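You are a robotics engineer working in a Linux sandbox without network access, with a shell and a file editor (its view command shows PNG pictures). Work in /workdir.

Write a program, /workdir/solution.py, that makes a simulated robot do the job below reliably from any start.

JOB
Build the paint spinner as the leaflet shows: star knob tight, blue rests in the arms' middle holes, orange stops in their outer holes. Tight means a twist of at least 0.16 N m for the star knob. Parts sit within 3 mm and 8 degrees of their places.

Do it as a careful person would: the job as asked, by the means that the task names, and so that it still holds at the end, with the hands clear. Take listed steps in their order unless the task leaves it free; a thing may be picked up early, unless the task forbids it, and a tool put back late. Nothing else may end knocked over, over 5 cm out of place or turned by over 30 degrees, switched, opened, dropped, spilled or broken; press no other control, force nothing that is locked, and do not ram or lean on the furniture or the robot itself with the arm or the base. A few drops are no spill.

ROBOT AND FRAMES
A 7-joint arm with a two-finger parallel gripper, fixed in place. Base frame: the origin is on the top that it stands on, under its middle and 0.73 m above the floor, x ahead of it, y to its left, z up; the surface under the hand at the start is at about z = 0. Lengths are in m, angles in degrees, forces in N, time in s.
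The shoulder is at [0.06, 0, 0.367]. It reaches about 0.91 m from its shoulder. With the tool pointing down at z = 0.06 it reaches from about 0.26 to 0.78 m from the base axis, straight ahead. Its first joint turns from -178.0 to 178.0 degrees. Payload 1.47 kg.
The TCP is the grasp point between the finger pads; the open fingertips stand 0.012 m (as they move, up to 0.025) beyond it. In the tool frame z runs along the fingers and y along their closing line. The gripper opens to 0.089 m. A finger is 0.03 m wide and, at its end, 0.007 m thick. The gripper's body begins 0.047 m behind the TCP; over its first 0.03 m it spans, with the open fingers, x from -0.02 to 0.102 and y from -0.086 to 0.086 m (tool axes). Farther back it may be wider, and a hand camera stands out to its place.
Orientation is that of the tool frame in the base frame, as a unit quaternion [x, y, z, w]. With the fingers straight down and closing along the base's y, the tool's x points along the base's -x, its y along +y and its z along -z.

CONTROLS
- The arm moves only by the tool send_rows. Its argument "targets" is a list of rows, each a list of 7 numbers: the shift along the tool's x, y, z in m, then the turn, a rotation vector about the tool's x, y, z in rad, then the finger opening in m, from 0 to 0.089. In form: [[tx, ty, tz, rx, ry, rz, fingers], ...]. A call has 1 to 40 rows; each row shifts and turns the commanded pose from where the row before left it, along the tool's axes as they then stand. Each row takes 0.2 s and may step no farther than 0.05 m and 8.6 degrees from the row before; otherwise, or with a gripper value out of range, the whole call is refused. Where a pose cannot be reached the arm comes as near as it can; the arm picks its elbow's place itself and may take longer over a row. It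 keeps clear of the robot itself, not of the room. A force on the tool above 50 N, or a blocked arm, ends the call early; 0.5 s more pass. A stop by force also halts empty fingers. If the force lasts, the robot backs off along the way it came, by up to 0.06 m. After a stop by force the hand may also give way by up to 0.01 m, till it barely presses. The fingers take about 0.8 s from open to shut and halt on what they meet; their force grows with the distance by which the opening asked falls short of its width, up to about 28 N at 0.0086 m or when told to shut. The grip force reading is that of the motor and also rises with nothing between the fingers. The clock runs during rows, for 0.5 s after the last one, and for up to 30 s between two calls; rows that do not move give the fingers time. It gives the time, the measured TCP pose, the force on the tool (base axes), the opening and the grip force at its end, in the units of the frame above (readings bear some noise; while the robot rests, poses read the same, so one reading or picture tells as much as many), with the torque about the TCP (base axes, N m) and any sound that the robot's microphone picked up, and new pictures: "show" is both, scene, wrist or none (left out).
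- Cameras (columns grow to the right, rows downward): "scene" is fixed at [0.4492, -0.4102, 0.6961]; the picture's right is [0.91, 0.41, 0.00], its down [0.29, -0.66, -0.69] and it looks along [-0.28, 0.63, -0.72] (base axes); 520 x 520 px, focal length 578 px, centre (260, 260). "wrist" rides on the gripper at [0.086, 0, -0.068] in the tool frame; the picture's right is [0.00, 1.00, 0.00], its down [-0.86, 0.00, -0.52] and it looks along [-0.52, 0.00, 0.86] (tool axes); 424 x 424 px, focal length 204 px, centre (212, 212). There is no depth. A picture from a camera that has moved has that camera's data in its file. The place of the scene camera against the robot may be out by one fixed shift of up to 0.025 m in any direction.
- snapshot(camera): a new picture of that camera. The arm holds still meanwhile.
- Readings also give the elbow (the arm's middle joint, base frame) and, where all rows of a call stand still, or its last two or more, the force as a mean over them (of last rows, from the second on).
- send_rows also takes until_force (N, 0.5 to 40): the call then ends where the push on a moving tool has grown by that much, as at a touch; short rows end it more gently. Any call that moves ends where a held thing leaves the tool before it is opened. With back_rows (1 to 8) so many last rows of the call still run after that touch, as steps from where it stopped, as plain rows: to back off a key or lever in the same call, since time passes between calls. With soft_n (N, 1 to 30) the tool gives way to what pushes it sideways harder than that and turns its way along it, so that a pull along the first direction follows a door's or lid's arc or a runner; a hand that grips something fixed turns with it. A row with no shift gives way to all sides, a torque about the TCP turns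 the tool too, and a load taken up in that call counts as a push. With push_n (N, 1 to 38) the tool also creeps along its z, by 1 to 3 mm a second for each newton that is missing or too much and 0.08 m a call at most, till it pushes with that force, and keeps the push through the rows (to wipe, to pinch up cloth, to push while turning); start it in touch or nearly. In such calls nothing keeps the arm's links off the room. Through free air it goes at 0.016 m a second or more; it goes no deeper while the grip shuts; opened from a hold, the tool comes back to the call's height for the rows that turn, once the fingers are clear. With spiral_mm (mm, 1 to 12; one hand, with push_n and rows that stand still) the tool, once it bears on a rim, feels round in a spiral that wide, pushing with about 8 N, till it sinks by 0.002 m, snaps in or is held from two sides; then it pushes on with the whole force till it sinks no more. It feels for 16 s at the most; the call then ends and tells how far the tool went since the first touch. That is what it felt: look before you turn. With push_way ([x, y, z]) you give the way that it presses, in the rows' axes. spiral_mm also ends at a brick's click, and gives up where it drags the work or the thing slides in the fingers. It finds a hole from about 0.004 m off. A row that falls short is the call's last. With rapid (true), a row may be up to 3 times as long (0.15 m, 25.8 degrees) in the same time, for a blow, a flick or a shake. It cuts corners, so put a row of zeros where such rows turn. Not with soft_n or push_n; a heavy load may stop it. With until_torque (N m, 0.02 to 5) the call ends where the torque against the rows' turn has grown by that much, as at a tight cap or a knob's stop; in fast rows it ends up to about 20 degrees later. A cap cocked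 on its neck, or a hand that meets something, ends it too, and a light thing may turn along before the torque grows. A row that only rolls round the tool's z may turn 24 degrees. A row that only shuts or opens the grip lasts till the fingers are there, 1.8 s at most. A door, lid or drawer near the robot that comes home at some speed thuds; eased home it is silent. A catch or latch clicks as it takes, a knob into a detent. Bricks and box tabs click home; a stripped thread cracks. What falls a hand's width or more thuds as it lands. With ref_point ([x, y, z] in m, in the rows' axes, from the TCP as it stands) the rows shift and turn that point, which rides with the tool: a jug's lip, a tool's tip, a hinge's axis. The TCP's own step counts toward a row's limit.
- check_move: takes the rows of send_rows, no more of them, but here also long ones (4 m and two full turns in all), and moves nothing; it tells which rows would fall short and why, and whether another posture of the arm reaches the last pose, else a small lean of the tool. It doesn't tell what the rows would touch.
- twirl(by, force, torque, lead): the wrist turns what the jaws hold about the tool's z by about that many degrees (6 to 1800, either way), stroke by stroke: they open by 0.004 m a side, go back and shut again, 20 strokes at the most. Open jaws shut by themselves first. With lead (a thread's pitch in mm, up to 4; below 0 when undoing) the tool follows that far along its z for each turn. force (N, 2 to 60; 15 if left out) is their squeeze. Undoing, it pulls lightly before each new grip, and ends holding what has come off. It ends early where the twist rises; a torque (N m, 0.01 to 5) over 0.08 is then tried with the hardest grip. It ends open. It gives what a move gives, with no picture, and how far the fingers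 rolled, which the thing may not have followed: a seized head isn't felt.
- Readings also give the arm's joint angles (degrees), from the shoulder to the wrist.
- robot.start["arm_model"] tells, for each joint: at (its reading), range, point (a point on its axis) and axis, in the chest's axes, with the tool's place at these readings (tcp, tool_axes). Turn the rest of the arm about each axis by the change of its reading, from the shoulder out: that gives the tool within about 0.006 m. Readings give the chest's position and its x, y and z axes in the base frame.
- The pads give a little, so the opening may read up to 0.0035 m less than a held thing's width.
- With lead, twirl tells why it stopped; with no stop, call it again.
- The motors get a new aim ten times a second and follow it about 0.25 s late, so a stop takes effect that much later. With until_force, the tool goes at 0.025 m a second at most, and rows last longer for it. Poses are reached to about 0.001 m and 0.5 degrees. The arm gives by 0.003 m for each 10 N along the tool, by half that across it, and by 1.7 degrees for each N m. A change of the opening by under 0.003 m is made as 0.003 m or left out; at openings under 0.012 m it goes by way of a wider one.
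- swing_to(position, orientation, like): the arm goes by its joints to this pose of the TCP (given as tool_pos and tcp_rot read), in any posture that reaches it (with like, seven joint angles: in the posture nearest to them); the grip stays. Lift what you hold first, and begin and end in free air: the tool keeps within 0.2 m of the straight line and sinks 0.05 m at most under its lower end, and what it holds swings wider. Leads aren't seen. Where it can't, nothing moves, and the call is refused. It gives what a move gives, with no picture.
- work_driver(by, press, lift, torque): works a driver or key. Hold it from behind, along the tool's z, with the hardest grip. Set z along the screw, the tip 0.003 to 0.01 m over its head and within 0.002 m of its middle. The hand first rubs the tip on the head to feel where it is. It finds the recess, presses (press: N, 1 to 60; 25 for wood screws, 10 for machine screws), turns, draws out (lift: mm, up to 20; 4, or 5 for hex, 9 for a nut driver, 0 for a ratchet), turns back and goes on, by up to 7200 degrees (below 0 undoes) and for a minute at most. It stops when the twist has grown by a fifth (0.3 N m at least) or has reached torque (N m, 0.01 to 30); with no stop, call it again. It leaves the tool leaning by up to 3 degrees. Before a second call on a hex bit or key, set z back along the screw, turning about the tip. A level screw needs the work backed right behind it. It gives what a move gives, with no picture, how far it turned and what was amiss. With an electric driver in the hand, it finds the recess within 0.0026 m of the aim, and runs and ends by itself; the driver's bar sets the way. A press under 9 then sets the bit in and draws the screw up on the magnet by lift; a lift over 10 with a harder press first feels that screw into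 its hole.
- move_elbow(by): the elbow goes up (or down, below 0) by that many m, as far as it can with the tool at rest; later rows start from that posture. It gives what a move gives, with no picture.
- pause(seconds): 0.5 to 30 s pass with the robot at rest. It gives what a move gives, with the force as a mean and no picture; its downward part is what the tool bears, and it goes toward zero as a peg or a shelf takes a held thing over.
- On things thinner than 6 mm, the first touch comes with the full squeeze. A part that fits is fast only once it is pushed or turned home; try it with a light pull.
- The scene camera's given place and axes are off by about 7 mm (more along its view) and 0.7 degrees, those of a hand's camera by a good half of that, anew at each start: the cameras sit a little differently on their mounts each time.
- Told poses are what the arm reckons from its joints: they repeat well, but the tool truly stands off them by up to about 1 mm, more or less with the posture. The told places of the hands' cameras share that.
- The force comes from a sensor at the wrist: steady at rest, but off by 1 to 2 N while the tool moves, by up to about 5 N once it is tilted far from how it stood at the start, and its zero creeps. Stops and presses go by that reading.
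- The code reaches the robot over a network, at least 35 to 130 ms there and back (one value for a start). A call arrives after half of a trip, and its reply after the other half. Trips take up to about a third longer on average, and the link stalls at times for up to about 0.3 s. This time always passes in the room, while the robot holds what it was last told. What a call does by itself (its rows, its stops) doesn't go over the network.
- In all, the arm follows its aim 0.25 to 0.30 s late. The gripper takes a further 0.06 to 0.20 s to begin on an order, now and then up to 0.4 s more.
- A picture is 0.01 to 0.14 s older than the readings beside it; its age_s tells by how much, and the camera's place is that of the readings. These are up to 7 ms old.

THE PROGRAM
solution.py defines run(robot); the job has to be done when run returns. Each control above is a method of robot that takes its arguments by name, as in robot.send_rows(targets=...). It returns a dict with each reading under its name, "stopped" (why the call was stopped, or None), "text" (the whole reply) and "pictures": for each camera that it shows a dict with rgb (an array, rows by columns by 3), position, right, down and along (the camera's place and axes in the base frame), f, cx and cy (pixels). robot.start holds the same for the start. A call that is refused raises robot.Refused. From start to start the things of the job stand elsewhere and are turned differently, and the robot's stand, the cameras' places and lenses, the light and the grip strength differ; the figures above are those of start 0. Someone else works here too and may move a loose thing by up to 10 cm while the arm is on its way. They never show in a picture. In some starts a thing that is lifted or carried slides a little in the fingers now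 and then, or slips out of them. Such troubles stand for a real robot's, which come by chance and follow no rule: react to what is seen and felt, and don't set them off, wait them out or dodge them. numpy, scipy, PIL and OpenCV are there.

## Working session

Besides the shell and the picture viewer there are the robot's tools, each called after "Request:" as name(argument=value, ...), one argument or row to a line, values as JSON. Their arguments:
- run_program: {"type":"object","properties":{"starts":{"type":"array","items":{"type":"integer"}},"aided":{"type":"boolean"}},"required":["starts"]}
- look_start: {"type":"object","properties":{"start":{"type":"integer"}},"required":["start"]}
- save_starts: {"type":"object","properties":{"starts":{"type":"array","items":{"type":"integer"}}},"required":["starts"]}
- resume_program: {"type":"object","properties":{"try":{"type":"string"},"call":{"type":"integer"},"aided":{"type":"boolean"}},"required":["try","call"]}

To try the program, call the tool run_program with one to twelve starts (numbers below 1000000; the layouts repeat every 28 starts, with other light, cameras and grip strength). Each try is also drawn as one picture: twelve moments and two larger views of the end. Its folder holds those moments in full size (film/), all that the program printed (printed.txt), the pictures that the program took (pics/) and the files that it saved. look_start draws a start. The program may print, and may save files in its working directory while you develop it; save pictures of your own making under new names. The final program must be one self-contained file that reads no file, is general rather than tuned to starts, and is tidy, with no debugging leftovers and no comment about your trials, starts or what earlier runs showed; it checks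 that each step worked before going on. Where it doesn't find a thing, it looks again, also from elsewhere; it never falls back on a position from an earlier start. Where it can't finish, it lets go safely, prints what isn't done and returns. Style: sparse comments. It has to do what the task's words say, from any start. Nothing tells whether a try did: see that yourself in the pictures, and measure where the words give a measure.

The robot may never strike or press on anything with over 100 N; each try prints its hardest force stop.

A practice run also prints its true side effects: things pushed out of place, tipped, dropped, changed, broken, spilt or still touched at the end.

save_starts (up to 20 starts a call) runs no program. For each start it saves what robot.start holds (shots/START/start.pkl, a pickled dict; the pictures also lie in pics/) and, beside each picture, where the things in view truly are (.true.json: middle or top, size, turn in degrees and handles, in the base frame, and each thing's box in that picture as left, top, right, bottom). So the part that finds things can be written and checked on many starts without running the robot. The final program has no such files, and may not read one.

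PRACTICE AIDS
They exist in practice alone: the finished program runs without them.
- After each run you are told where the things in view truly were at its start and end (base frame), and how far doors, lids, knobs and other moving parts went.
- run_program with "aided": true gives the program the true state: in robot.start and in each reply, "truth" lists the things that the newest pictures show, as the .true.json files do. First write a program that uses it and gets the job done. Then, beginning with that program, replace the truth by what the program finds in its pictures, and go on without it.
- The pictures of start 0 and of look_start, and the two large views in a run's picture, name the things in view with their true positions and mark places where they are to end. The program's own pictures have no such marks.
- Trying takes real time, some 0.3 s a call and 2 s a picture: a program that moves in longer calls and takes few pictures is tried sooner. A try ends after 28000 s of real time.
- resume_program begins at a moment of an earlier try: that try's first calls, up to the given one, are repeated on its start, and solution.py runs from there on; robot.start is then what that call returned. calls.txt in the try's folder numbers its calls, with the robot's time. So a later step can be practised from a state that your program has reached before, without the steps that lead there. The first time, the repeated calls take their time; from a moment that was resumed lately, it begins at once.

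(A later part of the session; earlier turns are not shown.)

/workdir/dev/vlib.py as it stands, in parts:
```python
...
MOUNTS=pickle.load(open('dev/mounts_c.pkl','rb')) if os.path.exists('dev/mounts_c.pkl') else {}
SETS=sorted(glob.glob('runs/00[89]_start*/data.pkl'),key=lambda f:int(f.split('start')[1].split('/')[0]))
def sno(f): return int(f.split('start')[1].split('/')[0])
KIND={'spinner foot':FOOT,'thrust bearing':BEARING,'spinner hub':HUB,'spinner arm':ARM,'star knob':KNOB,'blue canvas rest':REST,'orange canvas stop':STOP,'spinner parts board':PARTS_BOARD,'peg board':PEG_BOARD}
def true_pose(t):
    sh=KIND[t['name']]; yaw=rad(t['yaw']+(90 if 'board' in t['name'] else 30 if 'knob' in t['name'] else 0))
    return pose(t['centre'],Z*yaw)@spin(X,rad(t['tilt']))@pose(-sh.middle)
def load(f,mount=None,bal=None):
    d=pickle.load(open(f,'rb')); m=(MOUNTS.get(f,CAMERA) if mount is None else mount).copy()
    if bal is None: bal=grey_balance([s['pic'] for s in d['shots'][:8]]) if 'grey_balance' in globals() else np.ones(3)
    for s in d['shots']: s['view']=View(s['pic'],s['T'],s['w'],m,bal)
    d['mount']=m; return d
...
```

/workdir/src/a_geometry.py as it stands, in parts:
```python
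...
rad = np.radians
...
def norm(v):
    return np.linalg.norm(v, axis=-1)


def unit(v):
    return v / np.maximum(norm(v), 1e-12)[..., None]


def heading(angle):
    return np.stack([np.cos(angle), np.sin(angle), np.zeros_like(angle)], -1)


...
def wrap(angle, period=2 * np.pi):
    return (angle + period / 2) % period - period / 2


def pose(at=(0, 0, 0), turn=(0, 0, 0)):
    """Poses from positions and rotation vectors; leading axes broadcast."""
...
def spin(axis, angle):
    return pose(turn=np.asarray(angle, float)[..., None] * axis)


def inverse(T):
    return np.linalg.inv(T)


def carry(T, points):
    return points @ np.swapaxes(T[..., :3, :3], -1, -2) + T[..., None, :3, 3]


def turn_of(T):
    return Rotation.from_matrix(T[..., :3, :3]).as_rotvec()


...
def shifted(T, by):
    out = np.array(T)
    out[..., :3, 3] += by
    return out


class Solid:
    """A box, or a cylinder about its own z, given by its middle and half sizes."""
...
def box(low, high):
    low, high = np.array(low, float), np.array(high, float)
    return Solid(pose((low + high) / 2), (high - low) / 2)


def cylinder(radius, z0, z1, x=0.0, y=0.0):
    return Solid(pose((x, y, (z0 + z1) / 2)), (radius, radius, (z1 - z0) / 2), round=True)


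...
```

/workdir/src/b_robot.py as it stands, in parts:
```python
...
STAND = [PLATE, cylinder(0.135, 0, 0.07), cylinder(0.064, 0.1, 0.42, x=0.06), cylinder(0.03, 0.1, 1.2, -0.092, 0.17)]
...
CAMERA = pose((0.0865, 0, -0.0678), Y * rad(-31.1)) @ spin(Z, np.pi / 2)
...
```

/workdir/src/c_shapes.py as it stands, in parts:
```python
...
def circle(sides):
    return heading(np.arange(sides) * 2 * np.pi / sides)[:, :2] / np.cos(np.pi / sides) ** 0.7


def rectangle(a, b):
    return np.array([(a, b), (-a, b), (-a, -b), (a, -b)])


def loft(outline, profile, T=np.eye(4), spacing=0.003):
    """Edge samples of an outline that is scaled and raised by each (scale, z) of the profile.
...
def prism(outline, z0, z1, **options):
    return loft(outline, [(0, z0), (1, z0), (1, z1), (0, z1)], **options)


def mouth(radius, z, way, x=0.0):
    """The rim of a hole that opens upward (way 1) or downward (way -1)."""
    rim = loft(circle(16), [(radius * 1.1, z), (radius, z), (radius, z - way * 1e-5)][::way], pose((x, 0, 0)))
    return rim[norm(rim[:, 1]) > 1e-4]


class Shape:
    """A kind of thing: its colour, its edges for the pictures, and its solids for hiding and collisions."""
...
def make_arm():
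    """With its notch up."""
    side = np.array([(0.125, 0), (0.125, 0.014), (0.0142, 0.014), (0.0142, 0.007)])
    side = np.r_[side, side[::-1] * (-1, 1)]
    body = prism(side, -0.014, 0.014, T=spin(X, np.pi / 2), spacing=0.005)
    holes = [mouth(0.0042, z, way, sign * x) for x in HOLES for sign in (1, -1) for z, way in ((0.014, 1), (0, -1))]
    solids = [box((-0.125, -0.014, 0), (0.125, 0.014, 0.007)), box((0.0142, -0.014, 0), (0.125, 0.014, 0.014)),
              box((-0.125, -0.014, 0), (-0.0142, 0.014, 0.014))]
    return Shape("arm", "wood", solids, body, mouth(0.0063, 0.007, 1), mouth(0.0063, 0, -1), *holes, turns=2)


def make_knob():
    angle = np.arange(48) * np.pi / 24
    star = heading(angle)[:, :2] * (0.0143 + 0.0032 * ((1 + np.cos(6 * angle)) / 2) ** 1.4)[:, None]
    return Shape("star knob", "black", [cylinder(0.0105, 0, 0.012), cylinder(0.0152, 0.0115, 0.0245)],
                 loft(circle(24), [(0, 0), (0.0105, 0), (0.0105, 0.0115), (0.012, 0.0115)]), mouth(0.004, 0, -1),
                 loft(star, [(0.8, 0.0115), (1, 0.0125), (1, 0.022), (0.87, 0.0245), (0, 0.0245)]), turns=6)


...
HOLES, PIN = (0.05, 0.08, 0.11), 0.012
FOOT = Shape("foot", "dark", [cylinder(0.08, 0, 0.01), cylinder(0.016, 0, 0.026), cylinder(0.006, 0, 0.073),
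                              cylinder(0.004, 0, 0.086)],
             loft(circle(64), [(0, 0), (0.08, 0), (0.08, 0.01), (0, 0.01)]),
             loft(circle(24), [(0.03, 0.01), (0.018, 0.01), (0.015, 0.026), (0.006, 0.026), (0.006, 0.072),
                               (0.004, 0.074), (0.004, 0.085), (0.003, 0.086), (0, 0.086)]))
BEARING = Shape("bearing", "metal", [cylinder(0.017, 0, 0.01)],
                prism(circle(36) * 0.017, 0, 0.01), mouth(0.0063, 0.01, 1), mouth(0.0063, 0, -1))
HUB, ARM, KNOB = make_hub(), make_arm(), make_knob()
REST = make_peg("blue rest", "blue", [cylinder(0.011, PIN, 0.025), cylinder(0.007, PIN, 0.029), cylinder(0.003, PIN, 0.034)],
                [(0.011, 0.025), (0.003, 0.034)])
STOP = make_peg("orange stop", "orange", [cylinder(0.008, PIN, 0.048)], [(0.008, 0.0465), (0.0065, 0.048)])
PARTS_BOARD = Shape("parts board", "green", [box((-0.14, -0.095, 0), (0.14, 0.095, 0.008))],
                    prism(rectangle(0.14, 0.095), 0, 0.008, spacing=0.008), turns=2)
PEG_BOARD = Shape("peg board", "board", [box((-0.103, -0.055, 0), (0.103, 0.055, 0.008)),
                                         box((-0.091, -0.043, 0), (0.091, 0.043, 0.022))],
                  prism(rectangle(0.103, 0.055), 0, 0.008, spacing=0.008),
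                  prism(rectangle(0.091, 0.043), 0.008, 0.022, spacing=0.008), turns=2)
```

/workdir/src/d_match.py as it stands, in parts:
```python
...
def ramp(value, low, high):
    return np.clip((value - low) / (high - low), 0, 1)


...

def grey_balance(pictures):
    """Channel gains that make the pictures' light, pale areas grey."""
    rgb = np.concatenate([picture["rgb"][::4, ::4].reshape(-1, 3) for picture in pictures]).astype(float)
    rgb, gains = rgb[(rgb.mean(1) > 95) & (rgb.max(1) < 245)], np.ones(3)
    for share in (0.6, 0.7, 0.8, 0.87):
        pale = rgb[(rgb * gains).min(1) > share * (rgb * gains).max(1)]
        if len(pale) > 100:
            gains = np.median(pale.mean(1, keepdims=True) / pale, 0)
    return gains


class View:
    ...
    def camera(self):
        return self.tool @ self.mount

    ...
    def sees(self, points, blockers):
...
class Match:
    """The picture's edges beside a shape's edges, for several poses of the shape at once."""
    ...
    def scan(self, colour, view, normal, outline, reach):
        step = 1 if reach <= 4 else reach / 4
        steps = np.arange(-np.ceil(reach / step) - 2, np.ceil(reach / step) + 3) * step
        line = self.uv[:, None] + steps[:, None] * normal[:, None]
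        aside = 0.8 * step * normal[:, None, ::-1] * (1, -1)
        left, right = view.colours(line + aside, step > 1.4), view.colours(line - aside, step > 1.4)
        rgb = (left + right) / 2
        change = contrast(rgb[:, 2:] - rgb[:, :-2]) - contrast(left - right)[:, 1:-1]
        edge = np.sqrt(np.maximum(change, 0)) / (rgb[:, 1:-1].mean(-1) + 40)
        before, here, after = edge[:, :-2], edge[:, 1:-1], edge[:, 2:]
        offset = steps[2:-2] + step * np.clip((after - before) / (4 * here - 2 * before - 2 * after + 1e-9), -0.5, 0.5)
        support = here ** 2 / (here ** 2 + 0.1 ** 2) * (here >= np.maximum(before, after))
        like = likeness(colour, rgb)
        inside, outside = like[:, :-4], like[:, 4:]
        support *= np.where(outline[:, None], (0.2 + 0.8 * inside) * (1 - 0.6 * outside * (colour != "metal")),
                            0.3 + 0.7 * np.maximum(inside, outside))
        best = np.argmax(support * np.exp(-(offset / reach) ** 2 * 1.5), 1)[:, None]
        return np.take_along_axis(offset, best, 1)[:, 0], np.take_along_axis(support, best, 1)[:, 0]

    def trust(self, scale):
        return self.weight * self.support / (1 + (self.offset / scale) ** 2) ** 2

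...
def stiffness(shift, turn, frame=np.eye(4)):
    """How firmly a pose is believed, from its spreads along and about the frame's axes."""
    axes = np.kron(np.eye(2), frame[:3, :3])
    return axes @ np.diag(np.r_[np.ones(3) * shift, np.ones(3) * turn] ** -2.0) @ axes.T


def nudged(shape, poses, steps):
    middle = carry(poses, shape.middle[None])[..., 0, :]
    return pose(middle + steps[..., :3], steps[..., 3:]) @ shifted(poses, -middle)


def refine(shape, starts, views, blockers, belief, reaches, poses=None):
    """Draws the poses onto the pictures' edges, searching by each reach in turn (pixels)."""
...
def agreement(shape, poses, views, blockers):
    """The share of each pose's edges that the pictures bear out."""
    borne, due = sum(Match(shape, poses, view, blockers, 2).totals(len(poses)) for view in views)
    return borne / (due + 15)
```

View /workdir/pics/m.png

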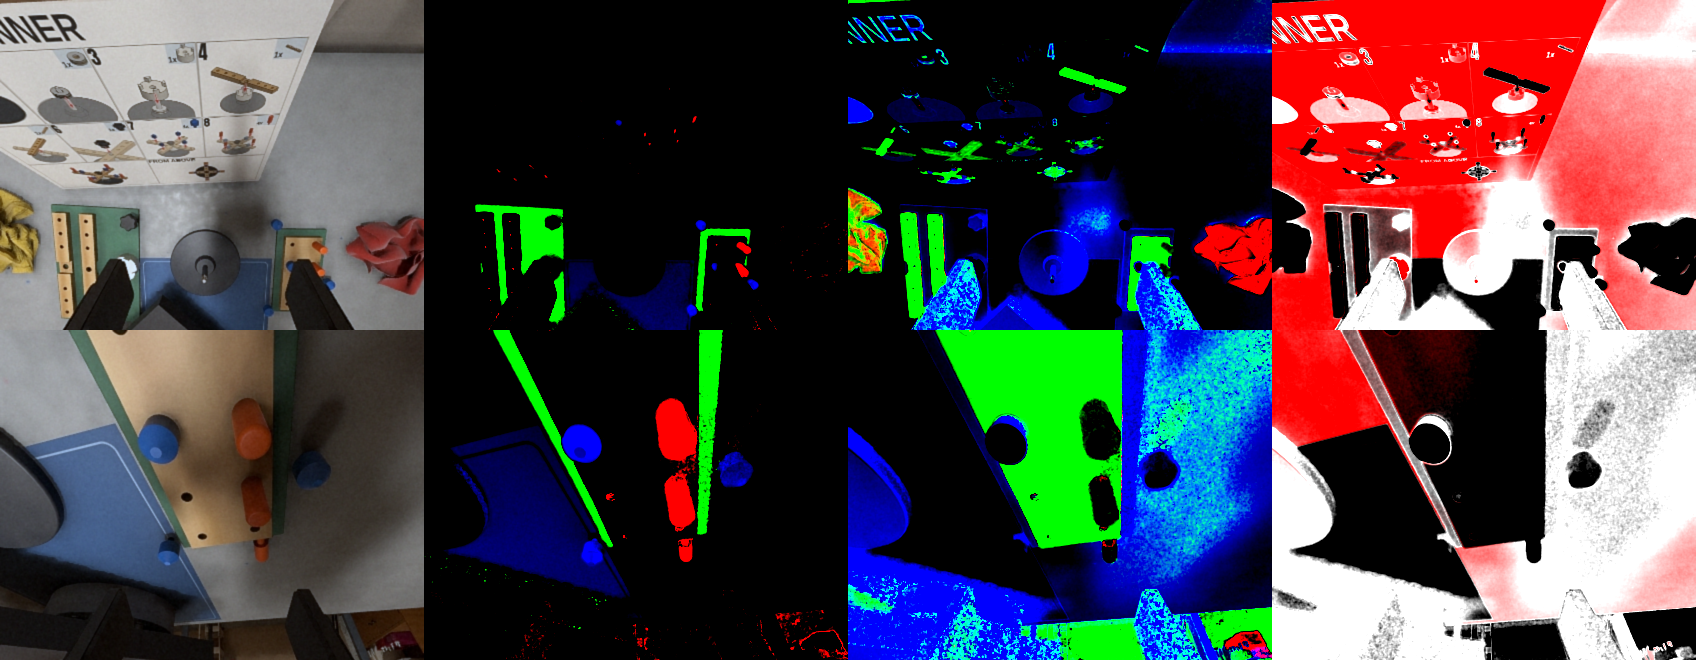

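```bash
cd /workdir && python3 - <<'E'
s=open('src/d_match.py').read()
a=s.index("HUES = "); b=s.index("def grey_balance")
s=s[:a]+'''# hue from and to, saturation at which a colour begins and is full, brightness under which it fades
HUES = {"orange": (10, 21, 0.36, 0.56, 12), "wood": (24, 42, 0.13, 0.24, 45), "green": (95, 175, 0.08, 0.18, 8),
        "blue": (200, 226, 0.36, 0.68, 3), "red": (-12, 5, 0.3, 0.45, 15), "yellow": (42, 58, 0.42, 0.55, 15)}


def likeness(colour, rgb):
    """How well each pixel suits a colour, from 0 to 1."""
    if colour == "board":
        return np.maximum(likeness("green", rgb), likeness("wood", rgb))
    hsv = cv2.cvtColor(rgb.reshape(1, -1, 3), cv2.COLOR_RGB2HSV).reshape(rgb.shape) if rgb.size else rgb
    hue, chroma, value = hsv[..., 0], hsv[..., 1] * hsv[..., 2], hsv[..., 2]
    if colour in HUES:
        low, high, pale, full, dim = HUES[colour]
        beyond = np.abs(wrap(hue - (low + high) / 2, 360)) - (high - low) / 2
        return ramp(beyond, 2 + (high - low) / 5, 0) * ramp(chroma / (value + dim), pale, full)
    if colour == "dark":
        return ramp(np.log(value + chroma + 5), np.log(250), np.log(15))
    return ramp(chroma / (value + 40), 0.27, 0.12) * (1 - likeness("green", rgb))


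'''+s[b:]
s=s.replace("""        inside, outside = like""","""        if colour == "dark":
            like = ramp(like - like.min(1, keepdims=True), 0.03, 0.15)
        inside, outside = like""")
open('src/d_match.py','w').write(s)
s=open('src/c_shapes.py').read().replace('"black"','"dark"'); open('src/c_shapes.py','w').write(s)
E
cat > dev/shapefit.py <<'E'
exec(open('dev/vlib.py').read())
D=[load(f) for f in SETS]
def cases(name,odd=False):
    out=[]
    for f,d in zip(SETS,D):
        for k,t in d['truth'].items():
            if t['name']!=name: continue
            vs=[s['view'] for s in d['shots'] if s['tag'].startswith(f'{k}:')] or ([s['view'] for s in d['shots'][8:]][::2] if 'board' in name else [])
            if not vs: continue
            T=true_pose(t); sh=KIND[name]
            if t['tilt'] not in (0,180):
                if not odd: continue
                H=np.array([pose(t['centre'],Z*a)@spin(X,rad(t['tilt']))@spin(Z,b)@pose(-sh.middle) for a in np.arange(0,6.28,0.26) for b in ((0,0.35,0.7) if sh.turns else (0,))])
                H=refine(sh,H,vs,STAND,stiffness(0.003,0.2),[4,3,2,2]); T=H[agreement(sh,H,vs,STAND).argmax()]
            out.append([refine(sh,T[None],vs,STAND,stiffness(0.003,0.1),[4,3,2,2]),vs])
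    return out
def tune(make,p,cs,step=0.5):
    p=np.array(p,float)
    def score(p):
        sh=make(*(p*1e-3)); return np.mean([agreement(sh,refine(sh,T,vs,STAND,stiffness(0.003,0.1),[2,1.5]),vs,STAND)[0] for T,vs in cs])
    best=score(p); print('start',p,round(best,3))
    for st in (step*2,step,step/2.5):
        for i in range(len(p)):
            for sg in (1,-1):
                moved=False
                while True:
                    q=p.copy(); q[i]+=sg*st; s=score(q)
                    if s<=best+0.0005: break
                    p,best,moved=q,s,True
                if moved: break
    print('end  ',p,round(best,3),flush=True)
def knob(rb,zb,r0,dr,e,z1,z2,sc,top):
    angle=np.arange(48)*np.pi/24; star=heading(angle)[:,:2]*(r0+dr*((1+np.cos(6*angle))/2)**(e*250))[:,None]
    return Shape("k","dark",[cylinder(rb,0,zb+.001),cylinder(r0+0.0007,z1,top)],loft(circle(24),[(0,0),(rb,0),(rb,zb),(rb+.0015,zb)]),mouth(0.004,0,-1),loft(star,[(0.8,zb),(1,z1),(1,z2),(1-sc*25,top),(0,top)]))
def rest(c,rp,r,z1,rt,top):
    return Shape('r','blue',[cylinder(rp,0,.013),cylinder(r,PIN,z1),cylinder(rt,PIN,top)],loft(circle(24),[(0,0),(rp-c,0),(rp,c),(rp,PIN),(r,PIN),(r,z1),(rt,top),(0,top)]))
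def stop(c,rp,r,z1,rt,top):
    return Shape('r','orange',[cylinder(rp,0,.013),cylinder(r,PIN,top)],loft(circle(24),[(0,0),(rp-c,0),(rp,c),(rp,PIN),(r,PIN),(r,z1),(rt,top),(0,top)]))
def foot(R,h,R2,h2,rb,rb2,zb,rs,zs):
    return Shape("foot","dark",[cylinder(R2,0,h2),cylinder(rb2,0,zb),cylinder(rs,0,zs),cylinder(0.004,0,0.086)],loft(circle(64),[(0,0),(R,0),(R,h),(R2,h2),(0,h2)]),
      loft(circle(24),[(0.03,h2),(rb,h2),(rb2,zb),(rs,zb),(rs,zs),(0.004,zs+.002),(0.004,0.085),(0.003,0.086),(0,0.086)]))
def pegboard(a,b,h,A,B):
    return Shape("pb","board",[box((-A,-B,0),(A,B,0.008)),box((-a,-b,0),(a,b,h))],prism(rectangle(A,B),0,0.008,spacing=0.008),prism(rectangle(a,b),0.008,h,spacing=0.008))
def bearing(r,h,b): return Shape("b","metal",[cylinder(r,0,h)],prism(circle(36)*r,0,h),mouth(b,h,1),mouth(b,0,-1))
def arm(L,w,n,rh,rc):
    side=np.array([(L,0),(L,0.014),(n,0.014),(n,0.007)]); side=np.r_[side,side[::-1]*(-1,1)]
    return Shape('a','wood',ARM.solids,prism(side,-w,w,T=spin(X,np.pi/2),spacing=0.005),mouth(rc,0.007,1),mouth(rc,0,-1),*[mouth(rh,z,way,s*x) for x in HOLES for s in(1,-1) for z,way in((0.014,1),(0,-1))])
if '1' in sys.argv[1]:
    tune(knob,[10.5,11.5,14.3,3.2,5.6,12.5,22,5.2,24.5],cases('star knob',True))
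    tune(foot,[80,7,77,10,20,17,26,6,72],cases('spinner foot'))
    tune(bearing,[17,10,6.3],cases('thrust bearing'),0.25)
    tune(arm,[125,14,14.2,4.2,6.3],cases('spinner arm')[:12],0.25)
else:
    tune(rest,[1,4,11,25,3,34],cases('blue canvas rest',True)[::2])
    tune(stop,[1,4,8,46.5,6.5,48],cases('orange canvas stop',True)[::2])
    tune(pegboard,[91,43,22,103,55],cases('peg board')[:6],1)
E
export OMP_NUM_THREADS=1 OPENBLAS_NUM_THREADS=1; python3 dev/shapefit.py 1 > /tmp/s1.txt 2>&1 & python3 dev/shapefit.py 2 > /tmp/s2.txt 2>&1; wait; cat /tmp/s1.txt /tmp/s2.txt
```

```text
start [10.5 11.5 14.3  3.2  5.6 12.5 22.   5.2 24.5] 0.381
end   [10.5 11.5 15.5  3.2  5.2 13.5 21.8  5.2 24. ] 0.617
start [80.  7. 77. 10. 20. 17. 26.  6. 72.] 0.418
end   [79.1  7.  79.7 10.3 21.5 19.  25.5  5.8 71. ] 0.587
start [17.  10.   6.3] 0.633
end   [17.   8.9  5.8] 0.671
start [125.   14.   14.2   4.2   6.3] 0.68
end   [125.25  14.35  14.7    3.7    5.8 ] 0.743bash:  2327 Killed                     python3 dev/shapefit.py 2 > /tmp/s2.txt 2>&1
```

```bash
cd /workdir && free -m | head -2 && python3 - <<'E'
s=open('src/d_match.py').read()
s=s.replace("edge = np.sqrt(np.maximum(change, 0)) / (rgb[:, 1:-1].mean(-1) + 40)","edge = np.sqrt(np.maximum(change, 0))")
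s=s.replace("support = here ** 2 / (here ** 2 + 0.1 ** 2) * (here >= np.maximum(before, after))","faint = 0.1 * (rgb[:, 2:-2].mean(-1) + 40)\n        support = here ** 2 / (here ** 2 + faint ** 2) * (here >= np.maximum(before, after))")
open('src/d_match.py','w').write(s)
E
export OMP_NUM_THREADS=1 OPENBLAS_NUM_THREADS=1; sed -i 's/D=\[load(f) for f in SETS\]/D=[load(f) for f in SETS[:11]]/; s/tune(knob,\[[^]]*\]/tune(knob,[10.5,11.5,15.5,3.2,5.2,13.5,21.8,5.2,24.3]/; s/tune(foot,\[[^]]*\]/tune(foot,[80,9,79.9,10,21.5,19,26,6,72]/' dev/shapefit.py; python3 dev/shapefit.py 1; python3 dev/shapefit.py 2
```

```text
               total        used        free      shared  buff/cache   available
Mem:            3984         350        3597          13         254        3633
start [10.5 11.5 15.5  3.2  5.2 13.5 21.8  5.2 24.3] 0.591
end   [10.7 11.5 15.5  3.5  5.3 13.3 21.6  6.2 24.3] 0.622
start [80.   9.  79.9 10.  21.5 19.  26.   6.  72. ] 0.576
end   [79.   9.  79.9 10.5 21.3 18.8 26.   5.8 71.5] 0.6
start [17.  10.   6.3] 0.661
end   [16.9   9.3   6.05] 0.689
start [125.   14.   14.2   4.2   6.3] 0.754
end   [125.    14.1   14.7    4.05   6.3 ] 0.761
start [ 1.  4. 11. 25.  3. 34.] 0.627
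end   [ 3.5  3.8 11.  25.5  3.  34. ] 0.643
start [ 1.   4.   8.  46.5  6.5 48. ] 0.618
end   [ 5.5  4.   7.8 47.5  6.5 48. ] 0.777
start [ 91.  43.  22. 103.  55.] 0.363
end   [ 88.   40.   22.6 102.6  54.6] 0.501
```

```bash
cd /workdir && python3 - <<'E'
s=open('src/c_shapes.py').read()
s=s.replace("(0.0142, 0.014), (0.0142, 0.007)","(0.0145, 0.014), (0.0145, 0.007)").replace("0.0142","0.0145").replace("mouth(0.0042, z","mouth(0.0041, z")
s=s.replace("(0.0143 + 0.0032 * ((1 + np.cos(6 * angle)) / 2) ** 1.4)","(0.0155 + 0.0034 * ((1 + np.cos(6 * angle)) / 2) ** 1.3)")
s=s.replace("cylinder(0.0152, 0.0115, 0.0245)","cylinder(0.0163, 0.0125, 0.0243)").replace("[(0.8, 0.0115), (1, 0.0125), (1, 0.022), (0.87, 0.0245), (0, 0.0245)]","[(0.8, 0.0115), (1, 0.0133), (1, 0.0217), (0.85, 0.0243), (0, 0.0243)]")
s=s.replace("cylinder(0.016, 0, 0.026)","cylinder(0.0195, 0, 0.026)").replace("(0.018, 0.01), (0.015, 0.026)","(0.0215, 0.01), (0.019, 0.026)")
s=s.replace("mouth(0.0063, 0.01, 1), mouth(0.0063, 0, -1))","mouth(0.0062, 0.01, 1), mouth(0.0062, 0, -1))")
s=s.replace("cylinder(0.011, PIN, 0.025)","cylinder(0.011, PIN, 0.0253)").replace("[(0.011, 0.025), (0.003, 0.034)]","[(0.011, 0.0253), (0.003, 0.034)]").replace("[(0.008, 0.0465), (0.0065, 0.048)]","[(0.0079, 0.047), (0.0068, 0.048)]")
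s=s.replace("0.091","0.088").replace("0.043","0.04")
open('src/c_shapes.py','w').write(s)
E
cat > src/e_find.py <<'E'
# ---------------------------------------------------------------- finding things

CELL = 0.0025
LEAFLET_WIDTH, LEAFLET_TOP, LEAFLET_SLOPE = 0.42, 0.268, rad(63)


class Plan:
    """Several views laid over each other on level planes, as seen from above."""

    def __init__(self, views, blockers, low=(-0.4, -0.9), high=(0.95, 0.9)):
        self.views, self.low = views, np.array(low)
        self.size = tuple(np.int32((np.array(high) - low) / CELL))
        self.weights = []
        for view in views:
            side, eye = len(view.fine), view.camera[:3, 3]
            uv = np.mgrid[1.5:side:4, 1.5:side:4].T
            rays = np.dstack([(uv - view.centre) / view.f, np.ones(uv.shape[:2])]) @ view.camera[:3, :3].T
            depth = (eye[2] - 0.015) / np.maximum(-rays[..., 2], 1e-3)
            seen = view.sees(eye + rays * depth[..., None], blockers) & (unit(rays)[..., 2] < -0.5)
            weight = cv2.erode(np.float32(seen / depth * unit(rays)[..., 2] ** 2), np.ones((3, 3)))
            self.weights.append(cv2.resize(weight, (side, side)))

    def spread(self, view, image, z):
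        to_camera = inverse(view.camera)[:3] @ [[CELL, 0, self.low[0]], [0, CELL, self.low[1]], [0, 0, z], [0, 0, 1]]
        lens = np.array([[view.f, 0, view.centre[0]], [0, view.f, view.centre[1]], [0, 0, 1]])
        flat = cv2.warpPerspective(image, lens @ to_camera, self.size, flags=cv2.INTER_LINEAR | cv2.WARP_INVERSE_MAP)
        flat[to_camera[2, 0] * np.arange(self.size[0]) + to_camera[2, 1] * np.arange(self.size[1])[:, None] < -to_camera[2, 2]] = 0
        return flat

    def mean(self, feature, z):
        """The views' mean of a feature of their flattened pictures; zero where nothing is seen."""
        total, weights = 0, 0
        for view, weight in zip(self.views, self.weights):
            weight = self.spread(view, weight, z)
            total, weights = total + weight * feature(self.spread(view, view.fine, z)), weights + weight
        return total / (weights + 0.2), weights / (weights + 0.2)

    def place(self, row, column, z):
        return np.array([self.low[0] + column * CELL, self.low[1] + row * CELL, z])


def edge_directions(rgb):
    """Edges as complex numbers of up to unit size, turned by twice their normal's angle."""
    slope = cv2.Sobel(rgb, -1, 1, 0) + 1j * cv2.Sobel(rgb, -1, 0, 1)
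    field = (slope ** 2).mean(-1)
    return field / (np.abs(field) + (0.5 * (rgb.mean(-1) + 40)) ** 2)


def grid_round(radius):
    span = np.arange(-int(radius / CELL) - 1, int(radius / CELL) + 2) * CELL
    return span + 1j * span[:, None]


def filtered(image, kernel):
    return cv2.filter2D(np.float32(image), -1, np.float32(kernel / np.abs(kernel).sum()), borderType=cv2.BORDER_CONSTANT)


def standing_out(like, seen, inner, outer):
    """How much more a patch suits a colour than what lies round it."""
    return filtered(like, inner) / (filtered(seen, inner) + 0.1) - filtered(like, outer) / (filtered(seen, outer) + 0.02)


def responses(shape, plan):
    """Maps of how much each place looks like the shape, with the height and turn that they stand for."""
    if shape.turns == 2:
        length, width = shape.points[:, :2].max(0)
        like, seen = plan.mean(lambda rgb: likeness(shape.colour, rgb), 0.02 if shape is ARM else 0.01)
        for yaw in rad(np.arange(0, 180, 4 if shape is ARM else 9)):
            at = grid_round(shape.radius + 0.02) * np.exp(-1j * yaw)
            beyond = np.maximum(np.abs(at.real) - length, np.abs(at.imag) - width)
            yield standing_out(like, seen, 1.0 * (beyond < 0), 1.0 * (np.abs(beyond - 0.009) < 0.006)), 0.015 if shape is ARM else shape.height / 2, yaw
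        return
    radius = shape.radius
    at = grid_round(2 * radius + 0.01)
    for z in {FOOT: (0.01,), HUB: (0.02, 0.03), BEARING: (0.009, 0.017)}.get(shape, (0.01, 0.024, 0.038)):
        like, seen = plan.mean(lambda rgb: likeness(shape.colour, rgb), z)
        response = standing_out(like, seen, 1.0 * (np.abs(at) < 0.9 * radius), 1.0 * (np.abs(np.abs(at) - radius - 0.009) < 0.004))
        if shape in (FOOT, HUB, BEARING):
            edges = plan.mean(edge_directions, z)[0]
            ring = np.exp(-((np.abs(at) - radius) / 0.002) ** 2 + 2j * np.angle(at))
            response = 0.4 * response + 0.64 * (filtered(edges.real, ring.real) + filtered(edges.imag, ring.imag))
        yield response, {FOOT: 0.043, HUB: z - 0.006, BEARING: z - 0.004}.get(shape, z), 0.0


def spots(shape, plan, count):
    """The likeliest places for the middle of a shape, best first."""
    best, where = -1, 0
    for response, z, yaw in responses(shape, plan):
        best, where = np.maximum(best, response), np.where(response > best, z + 1j * yaw, where)
    found = []
    while len(found) < count and best.max() > 0.1:
        row, column = np.unravel_index(best.argmax(), best.shape)
        found.append((pose(plan.place(row, column, where[row, column].real), Z * where[row, column].imag), best.max()))
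        cv2.circle(best, (int(column), int(row)), int(np.clip(shape.radius, 0.02, 0.025) / CELL), -1, -1)
    return found


def attitudes(shape):
    """The ways a shape may lie, about its middle."""
    if shape is ARM:
        return np.array([pose(X * x, X * rad(roll)) for roll in (0, 30, 90, 150, 180, 210, 270, 330) for x in (-0.012, 0, 0.012)])
    if shape in (FOOT, PARTS_BOARD, PEG_BOARD):
        return pose([(0, 0, 0), (0.006, 0, 0), (-0.006, 0, 0), (0, 0.006, 0), (0, -0.006, 0)])
    tilts = {0: 1, 22: 5, 60: 9, 90: 12, 125: 9, 180: 1}
    spins = np.arange(3) * 2 * np.pi / 3 / shape.turns if shape.turns else [0]
    tipped = [spin(heading(2 * np.pi * k / count), rad(tilt)) for tilt, count in tilts.items() for k in range(count)]
    return np.array([T @ spin(Z, angle) for T in tipped for angle in spins] + [shifted(spin(Z, angle), Z * rise)
                    for rise in (-0.008, 0, 0.008) for angle in np.r_[spins, spins + np.mean(spins) / 2]])


def levelled(shape, T):
    """The pose turned about the shape's middle till its axis is plumb."""
    up = T[:3, 2] * np.sign(T[2, 2])
    return nudged(shape, T, np.r_[0, 0, 0, unit(np.cross(up, Z)) * np.arccos(min(up[2], 1))])


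def identify(shape, starts, views, blockers):
    """The pose that the views bear out best, searched from several starts, and its agreement."""
    distance = min(norm(view.camera[:3, 3] - starts[0, :3, 3]) for view in views)
    wide = np.clip(1.7 / distance, 4.5, 10)
    belief = stiffness(0.012, 0.01 if shape in (FOOT, PARTS_BOARD, PEG_BOARD) else 0.25) + 0
    belief[5, 5] = 0.25 ** -2
    poses = refine(shape, starts, views, blockers, belief, (wide, 0.7 * wide, 4, 3))
    poses = poses[np.argsort(-agreement(shape, poses, views, blockers))[:6]]
    shakes = np.r_[np.zeros((1, 6)), np.eye(6)[:3] * 0.003, np.eye(6)[:3] * -0.003]
    poses = np.concatenate([poses[1:], nudged(shape, poses[0], shakes)])
    poses = refine(shape, poses, views, blockers, belief, (4, 3, 3, 2, 2))
    scores = agreement(shape, poses, views, blockers)
    best, score = poses[scores.argmax()], scores.max()
    if abs(best[2, 2]) > np.cos(rad(12)):
        level = refine(shape, levelled(shape, best)[None], views, blockers, stiffness(0.005, (1e-3, 1e-3, 0.2)), (3, 2, 2))
        level_score = agreement(shape, level, views, blockers)[0]
        if level_score > score - 0.04:
            return level[0], level_score
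    return best, score


def find_leaflet(views, blockers):
    """The standing leaflet as solids, from the features that its views share; empty if it isn't seen."""
    sift, features, points = cv2.SIFT_create(contrastThreshold=0.02), [], []
    for view in views:
        keys, marks = sift.detectAndCompute(cv2.resize(np.uint8(np.minimum(view.fine.mean(-1), 255)), None, fx=2, fy=2), None)
        if len(keys) > 10:
            uv = (np.array([key.pt for key in keys]) - 0.5) / 2
            rays = unit(np.c_[(uv - view.centre) / view.f, np.ones(len(uv))]) @ view.camera[:3, :3].T
            features.append((view.camera[:3, 3], rays, unit(np.sqrt(marks))))
    for (eye, rays, marks), (other_eye, other_rays, other_marks) in itertools.combinations(features, 2):
        base = other_eye - eye
        fits = np.abs(unit(np.cross(base, rays)) @ other_rays.T) < 0.02
        alike = np.where(fits, marks @ other_marks.T, 0)
        i = np.flatnonzero((alike.argmax(0)[alike.argmax(1)] == np.arange(len(rays))) & (alike.max(1) > 0.88))
        a, b = rays[i], other_rays[alike.argmax(1)[i]]
        cos = (a * b).sum(1)
        along = (a @ base - cos * (b @ base)) / (1 - cos ** 2 + 1e-9)
        at = eye + a * along[:, None]
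        points.append(at[(cos < 0.98) & (along > 0.1) & (along < 0.9) & (at[:, 2] > 0.03) & (at[:, 2] < LEAFLET_TOP)])
    points = np.concatenate(points + [np.zeros((0, 3))])
    if len(points) < 20:
        return []
    backs = heading(rad(np.arange(0, 360, 1.0)))
    depths = backs @ points.T - points[:, 2] / np.tan(LEAFLET_SLOPE)
    votes = np.array([np.convolve(np.histogram(row, 500, (-1, 1))[0], (1, 2, 2, 2, 1), "same") for row in depths])
    way, step = np.unravel_index(votes.argmax(), votes.shape)
    on_sheet = np.abs(depths[way] - (step + 0.5) / 250 + 1) < 0.008
    frame = spin(Z, rad(way)) @ pose(X * np.median(depths[way, on_sheet]))
    side = np.sort(carry(inverse(frame), points[on_sheet])[:, 1])
    side = side[np.abs(side - np.median(side)) < LEAFLET_WIDTH]
    if len(side) < 15 or np.ptp(points[on_sheet, 2]) < 0.1:
        return []
    low, high = min(side[2] - 0.02, side[-3] - LEAFLET_WIDTH + 0.015), max(side[-3] + 0.02, side[2] + LEAFLET_WIDTH - 0.015)
    sheet = box((-0.004, low, -0.01), (0.05, high, LEAFLET_TOP / np.sin(LEAFLET_SLOPE) + 0.004))
    return [sheet.moved(frame @ spin(Y, np.pi / 2 - LEAFLET_SLOPE)), box((0.07, low, 0), (0.2, high, 0.13)).moved(frame),
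            box((0.13, low, 0), (0.18, high, LEAFLET_TOP)).moved(frame)]


def find_cloths(plan):
    """Boxes round the heaps of coloured cloth, level by level."""
    solids = []
    for z in (0.02, 0.05, 0.08):
        cloth = plan.mean(lambda rgb: cv2.blur(np.maximum(likeness("red", rgb), likeness("yellow", rgb)), (5, 5)), z)[0]
        heap = cv2.morphologyEx(np.uint8(cloth > 0.6), cv2.MORPH_OPEN, np.ones((9, 9)))
        for contour in cv2.findContours(heap, cv2.RETR_EXTERNAL, cv2.CHAIN_APPROX_SIMPLE)[0]:
            (column, row), size, angle = cv2.minAreaRect(contour)
            if z == 0.02 or any(solid.distance(plan.place(row, column, z - 0.03)) < 0 for solid in solids):
                half = np.r_[np.array(size) * CELL * 0.43, 0.02]
                solids.append(Solid(pose(plan.place(row, column, z), Z * rad(angle)), half))
    return solids


E
cat > dev/t11.py <<'E'
exec(open('dev/vlib.py').read())
for f in SETS:
    d=load(f,CAMERA); vs=[s['view'] for s in d['shots'][:8]]; t0=time.time()
    L=find_leaflet(vs,STAND); t1=time.time()
    t=[t for t in d['truth'].values() if 'leaflet' in t['name']][0]; F=pose((*t['centre'][:2],0),Z*rad(t['yaw']+90))@pose(-X*0.0965)
    if L:
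        D=inverse(F)@L[1].T; msg=f"front {D[0,3]*1000-135:.0f} yaw {np.degrees(turn_of(D)[2]):.1f} sides {(D[1,3]-L[1].half[1])*1000:.0f} {(D[1,3]+L[1].half[1])*1000:.0f}"
    else: msg='NONE'
    plan=Plan(vs,STAND+L); C=find_cloths(plan)
    print(sno(f),msg,round(t1-t0,1),round(time.time()-t1,1),[(np.round(c.T[:3,3]*100).astype(int).tolist(),np.round(c.half[:2]*200).astype(int).tolist()) for c in C])
E
python3 dev/t11.py
```

```text
0 front -3 yaw 0.0 sides -260 204 1.1 0.6 [([-5, 57, 2], [15, 18]), ([56, -10, 2], [13, 17]), ([-4, 56, 5], [13, 16]), ([55, -10, 5], [15, 12]), ([-4, 56, 8], [11, 15]), ([55, -9, 8], [12, 11])]
2 front 6 yaw -0.0 sides -225 222 1.0 0.5 [([-5, 58, 2], [14, 18]), ([56, -10, 2], [13, 17]), ([-4, 57, 5], [13, 16]), ([56, -10, 5], [15, 12]), ([-4, 56, 8], [10, 15]), ([55, -9, 8], [11, 11])]
3 front 6 yaw -1.0 sides -205 266 1.0 0.6 [([38, 5, 2], [17, 14]), ([31, 0, 5], [3, 2]), ([38, 4, 5], [14, 12]), ([39, 5, 8], [13, 11])]
9 front -10 yaw -2.0 sides -232 256 0.9 0.5 [([-5, 57, 2], [14, 17]), ([56, -10, 2], [13, 17]), ([-4, 56, 5], [13, 16]), ([55, -10, 5], [15, 12]), ([-4, 56, 8], [10, 15]), ([55, -10, 8], [14, 11])]
11 front 4 yaw 0.0 sides -227 204 1.0 0.5 [([-5, 58, 2], [15, 18]), ([56, -10, 2], [13, 17]), ([-4, 57, 5], [13, 17]), ([56, -10, 5], [12, 16]), ([-4, 56, 8], [11, 15]), ([55, -10, 8], [14, 11])]
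13 front 9 yaw 1.0 sides -204 276 1.1 0.5 [([16, 38, 2], [14, 17]), ([77, -31, 2], [16, 14]), ([16, 38, 5], [13, 15]), ([75, -31, 5], [11, 15]), ([17, 37, 8], [12, 12]), ([72, -31, 8], [13, 8])]
14 front 1 yaw 2.0 sides -253 207 0.9 0.5 [([-5, 58, 2], [15, 18]), ([57, -10, 2], [14, 18]), ([-5, 57, 5], [14, 17]), ([56, -9, 5], [13, 15]), ([-4, 56, 8], [11, 16]), ([55, -9, 8], [11, 13])]
16 front 7 yaw -2.0 sides -210 302 1.0 0.5 [([-14, 37, 2], [15, 17]), ([-9, 30, 2], [3, 3]), ([74, 30, 2], [8, 17]), ([-14, 38, 5], [13, 16]), ([72, 29, 5], [7, 15]), ([-13, 38, 8], [12, 14]), ([70, 29, 8], [5, 12])]
17 front 9 yaw 2.0 sides -214 225 0.9 0.5 [([-5, 58, 2], [15, 18]), ([56, -10, 2], [13, 17]), ([-5, 57, 5], [13, 17]), ([56, -10, 5], [15, 12]), ([-4, 56, 8], [11, 15]), ([55, -10, 8], [13, 11])]
19 front 11 yaw -1.0 sides -205 224 0.9 0.6 [([-5, 58, 2], [14, 18]), ([56, -10, 2], [13, 17]), ([-4, 57, 5], [13, 16]), ([56, -10, 5], [15, 12]), ([-4, 56, 8], [10, 15]), ([55, -10, 8], [13, 10])]
20 front 12 yaw -1.0 sides -201 289 1.0 0.5 [([37, 5, 2], [18, 14]), ([34, -79, 2], [3, 8]), ([31, 0, 5], [2, 2]), ([38, 5, 5], [13, 13]), ([38, 6, 8], [13, 10])]
22 front -8 yaw -1.0 sides -218 224 1.0 0.5 [([-5, 57, 2], [15, 17]), ([56, -10, 2], [14, 17]), ([-4, 56, 5], [13, 16]), ([55, -10, 5], [12, 16]), ([-4, 55, 8], [11, 15]), ([55, -10, 8], [14, 11])]
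23 front 4 yaw 0.0 sides -221 221 1.1 0.6 [([-5, 58, 2], [15, 18]), ([56, -10, 2], [13, 17]), ([-4, 57, 5], [13, 17]), ([56, -10, 5], [14, 12]), ([-4, 56, 8], [11, 15]), ([55, -9, 8], [12, 10])]
27 front 8 yaw 1.0 sides -252 268 0.8 0.5 [([-5, 58, 2], [15, 18]), ([57, -10, 2], [13, 17]), ([-5, 57, 5], [13, 17]), ([56, -10, 5], [15, 12]), ([-4, 57, 8], [11, 15]), ([55, -10, 8], [13, 10])]
```

```bash
cd /workdir && python3 - <<'E'
s=open('src/e_find.py').read()
s=s.replace("side[-3] - LEAFLET_WIDTH + 0.015","side[-3] - LEAFLET_WIDTH + 0.005").replace("side[2] + LEAFLET_WIDTH - 0.015","side[2] + LEAFLET_WIDTH - 0.005")
s=s.replace("else 0.25) + 0","else 0.25)")
s+='''class Thing:
    def __init__(self, shape, T):
        self.shape, self.T, self.mounted = shape, T, False

    @property
    def middle(self):
        return carry(self.T, self.shape.middle[None])[0]

    @property
    def solids(self):
        return [solid.moved(self.T) for solid in self.shape.solids]


def solids_of(things, *but):
    return [solid for thing in things if thing not in but for solid in thing.solids]


def calibrate(mount, things, views, blockers, reaches):
    """Adjusts the camera's mount and the things' poses together till all views agree."""
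    for reach in reaches:
        A, b = np.zeros((6 * len(things) + 6,) * 2), np.zeros(6 * len(things) + 6)
        A[:6, :6] = stiffness((0.002, 0.002, 0.005), 0.006)
        error = inverse(CAMERA) @ mount
        b[:6] = -A[:6, :6] @ np.r_[error[:3, 3], turn_of(error)]
        for k, thing in enumerate(things, 1):
            own, others = np.r_[6 * k:6 * k + 6], blockers + solids_of(things, thing)
            A[np.ix_(own, own)] += stiffness(0.004, 0.03)
            for view in views:
                match, camera = Match(thing.shape, thing.T[None], view, others, reach), view.camera
                borne, due = match.weight @ match.support, match.weight.sum()
                if borne > 0.35 * due:
                    J = np.c_[-match.slope @ camera[:3, :3], np.cross(match.slope, match.points - camera[:3, 3]) @ camera[:3, :3],
                              match.slope, np.cross(match.points - thing.middle, match.slope)]
                    weighted, both = J.T * match.trust(0.6 * reach) / reach ** 2, np.r_[:6, own]
                    A[np.ix_(both, both)] += weighted @ J
                    b[both] += weighted @ match.offset
        steps = 1.2 * np.linalg.solve(A, b).reshape(-1, 6)
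        mount[:] = mount @ pose(steps[0, :3], steps[0, 3:])
        for thing, step in zip(things, steps[1:]):
            thing.T = nudged(thing.shape, thing.T, step)


'''
open('src/e_find.py','w').write(s)
E
cat > dev/t12.py <<'E'
exec(open('dev/vlib.py').read())
STOCK={FOOT:1,PARTS_BOARD:1,PEG_BOARD:1,ARM:2,HUB:1,BEARING:1,KNOB:1,REST:4,STOP:4}
def err(f,m): e=inverse(MOUNTS[f])@m; return f"{e[:3,3]*1000} {np.degrees(turn_of(e))}"
for f in SETS[eval(sys.argv[1])]:
    d=load(f,CAMERA); vs=[s['view'] for s in d['shots'][:8]]; t0=time.time()
    L=STAND+find_leaflet(vs,STAND); plan=Plan(vs,L); things=[]; print('==',sno(f))
    for sh,n in STOCK.items():
        if sh is HUB:
            calibrate(d['mount'],things,vs,L,(5,4,3,3,2,2)); print('  calib',err(f,d['mount'])); plan=Plan(vs,L)
        t1=time.time(); out=[]; new=[]
        for T,resp in spots(sh,plan,n+2):
            P,sc=identify(sh,T@attitudes(sh)@pose(-sh.middle),vs,L+solids_of(things))
            th=Thing(sh,P); e=min(norm(th.middle-t['centre']) for t in d['truth'].values() if KIND.get(t['name']) is sh)
            out.append(f"{resp:.2f}/{sc:.2f}/{e*1000:.0f}{'' if e<0.012 else 'X'}"); new.append((sc,th))
        things+=[th for sc,th in sorted(new,key=lambda x:-x[0])[:n]]
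        print(f'  {sh.name[:9]:9}',' '.join(out),f'({time.time()-t1:.0f}s)')
    arms=[s['view'] for s in d['shots'] if 'arm' in s['tag']]
    calibrate(d['mount'],[t for t in things if t.shape in(FOOT,ARM,PARTS_BOARD,HUB)],vs+arms,L,(6,4,3,3,2,2,1.5)); print('  calib',err(f,d['mount']))
E
export OMP_NUM_THREADS=1 OPENBLAS_NUM_THREADS=1; python3 dev/t12.py "slice(0,3)" > /tmp/a.txt 2>&1 & python3 dev/t12.py "slice(5,8)" > /tmp/b.txt 2>&1; wait; cat /tmp/a.txt /tmp/b.txt
```

```text
== 0
  foot      0.68/0.52/7 0.21/0.11/250X 0.21/0.28/316X (3s)
  parts boa 0.47/0.55/4 0.43/0.30/46X 0.33/0.25/95X (3s)
  peg board 0.68/0.36/4 0.52/0.21/484X 0.49/0.23/15X (3s)
  arm       0.87/0.66/6 0.87/0.66/6 0.74/0.54/14X 0.73/0.66/6 (6s)
  calib [-0.2   0.06  3.69] [ 0.15  0.05 -0.02]
  hub       0.96/0.66/13X 0.37/0.20/134X 0.31/0.21/103X (6s)
  bearing   1.11/0.68/5 0.50/0.51/212X 0.45/0.51/135X (2s)
  star knob 0.27/0.20/310X 0.25/0.17/321X 0.23/0.23/269X (5s)
  blue rest 0.76/0.64/4 0.72/0.57/7 0.72/0.58/5 0.68/0.62/7 0.17/0.11/337X 0.16/0.05/229X (4s)
  orange st 0.83/0.70/3 0.81/0.74/4 0.80/0.68/4 0.76/0.76/5 0.26/0.12/710X 0.22/0.20/684X (4s)
  calib [-0.7   0.89 -1.34] [0.02 0.16 0.07]
== 2
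  foot      0.52/0.48/7 0.22/0.28/319X 0.20/0.24/168X (3s)
  parts boa 0.47/0.55/8 0.43/0.30/37X 0.33/0.26/94X (3s)
  peg board 0.64/0.38/9 0.53/0.30/457X 0.50/0.23/488X (3s)
  arm       0.76/0.69/6 0.72/0.65/6 0.64/0.54/10 0.64/0.57/32X (7s)
  calib [ 0.44 -0.3   2.07] [0.09 0.06 0.05]
  hub       0.94/0.64/12 0.35/0.33/98X 0.33/0.40/177X (6s)
  bearing   1.11/0.79/4 0.49/0.48/222X 0.42/0.30/111X (2s)
  star knob 0.23/0.60/2 0.22/0.18/295X 0.22/0.18/262X (5s)
  blue rest 0.82/0.72/2 0.75/0.66/2 0.71/0.66/4 0.69/0.66/4 0.16/0.12/197X 0.16/0.06/166X (4s)
  orange st 0.84/0.74/2 0.81/0.78/2 0.81/0.75/2 0.71/0.68/2 0.67/0.68/2 0.29/0.20/709X (4s)
  calib [ 0.14  1.27 -0.42] [ 0.1   0.03 -0.07]
== 3
  foot      0.65/0.48/7 0.19/0.15/238X 0.15/0.12/252X (3s)
  parts boa 0.39/0.23/47X 0.37/0.42/7 0.31/0.17/96X (3s)
  peg board 0.63/0.35/8 0.52/0.30/465X 0.50/0.23/468X (3s)
  arm       0.80/0.52/5 0.79/0.58/5 0.71/0.52/5 0.68/0.58/5 (8s)
  calib [-0.21 -0.35  0.04] [-0.05  0.05  0.04]
  hub       0.96/0.69/9 0.35/0.25/92X 0.33/0.24/413X (7s)
  bearing   1.14/0.68/1 0.56/0.50/193X 0.45/0.00/86X (2s)
  star knob 0.28/0.09/702X 0.27/0.08/685X 0.27/0.12/665X (2s)
  blue rest 0.81/0.59/0 0.79/0.70/1 0.78/0.56/1 0.78/0.71/0 0.47/0.59/0 0.43/0.70/1 (3s)
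  orange st 0.76/0.81/1 0.76/0.81/2 0.75/0.81/1 0.73/0.57/11 0.71/0.71/1 0.57/0.46/62X (3s)
  calib [-0.68  0.1  -0.13] [-0.01  0.11  0.07]
== 13
  foot      0.69/0.53/5 0.19/0.11/405X 0.18/0.30/391X (3s)
  parts boa 0.54/0.47/6 0.42/0.26/29X 0.37/0.47/6 (3s)
  peg board 0.67/0.24/430X 0.66/0.21/431X 0.62/0.17/436X (3s)
  arm       0.75/0.71/5 0.75/0.66/5 0.64/0.53/33X 0.63/0.66/5 (8s)
  calib [ 0.32 -0.89  2.23] [-0.04 -0.04 -0.01]
  hub       0.86/0.63/3 0.32/0.25/805X 0.31/0.25/557X (5s)
  bearing   0.91/0.71/3 0.46/0.18/393X 0.44/0.47/253X (3s)
  star knob 0.28/0.65/3 0.25/0.09/689X 0.25/0.11/687X (4s)
  blue rest 0.87/0.61/3 0.83/0.68/2 0.76/0.62/2 0.71/0.63/2 0.27/0.25/18X 0.18/0.26/12X (4s)
  orange st 0.80/0.76/2 0.79/0.75/2 0.77/0.75/3 0.76/0.76/3 0.34/0.04/380X 0.32/0.08/353X (3s)
  calib [ 0.01 -0.05 -0.19] [-0.04 -0.01  0.02]
== 14
  foot      0.57/0.59/14X 0.20/0.26/320X 0.19/0.09/452X (3s)
  parts boa 0.47/0.62/11 0.44/0.33/44X 0.34/0.26/95X (2s)
  peg board 0.76/0.31/647X 0.69/0.45/11 0.67/0.27/632X (3s)
  arm       0.77/0.68/12X 0.75/0.72/12 0.66/0.56/33X 0.65/0.67/12 (6s)
  calib [ 0.07  1.44 -4.24] [ 0.07  0.06 -0.04]
  hub       0.96/0.66/5 0.33/0.22/87X 0.31/0.30/487X (5s)
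  bearing   0.71/0.45/68X 0.53/0.34/172X 0.50/0.52/3 (2s)
  star knob 0.27/0.20/301X 0.24/0.21/295X 0.22/0.20/261X (5s)
  blue rest 0.75/0.58/4 0.73/0.67/3 0.73/0.58/4 0.71/0.65/1 0.15/0.09/182X 0.15/0.05/156X (4s)
  orange st 0.82/0.69/5 0.82/0.68/5 0.78/0.75/4 0.73/0.50/12 0.68/0.64/5 0.35/0.27/28X (5s)
  calib [-0.14  0.51  0.17] [ 0.13  0.09 -0.1 ]
== 16
  foot      0.69/0.45/4 0.17/0.23/318X 0.17/0.10/240X (3s)
  parts boa 0.51/0.41/3 0.48/0.23/37X 0.41/0.24/29X (3s)
  peg board 0.73/0.22/978X 0.70/0.36/3 0.65/0.23/791X (3s)
  arm       0.81/0.45/10 0.79/0.43/6 0.74/0.37/33X 0.73/0.34/63X (7s)
  calib [-0.9   0.2   0.34] [0.05 0.14 0.04]
  hub       0.67/0.67/9 0.33/0.56/564X 0.32/0.13/573X (6s)
  bearing   0.99/0.75/1 0.52/0.64/124X 0.43/0.31/286X (3s)
  star knob 0.36/0.30/304X 0.31/0.33/301X 0.27/0.68/0 (4s)
  blue rest 0.84/0.60/1 0.84/0.62/1 0.68/0.66/0 0.67/0.66/0 0.20/0.40/7 0.19/0.41/7 (4s)
  orange st 0.81/0.78/1 0.79/0.80/1 0.79/0.77/1 0.78/0.80/1 0.35/0.40/31X 0.29/0.41/31X (3s)
  calib [-0.27  0.24 -0.17] [0.04 0.07 0.02]
```

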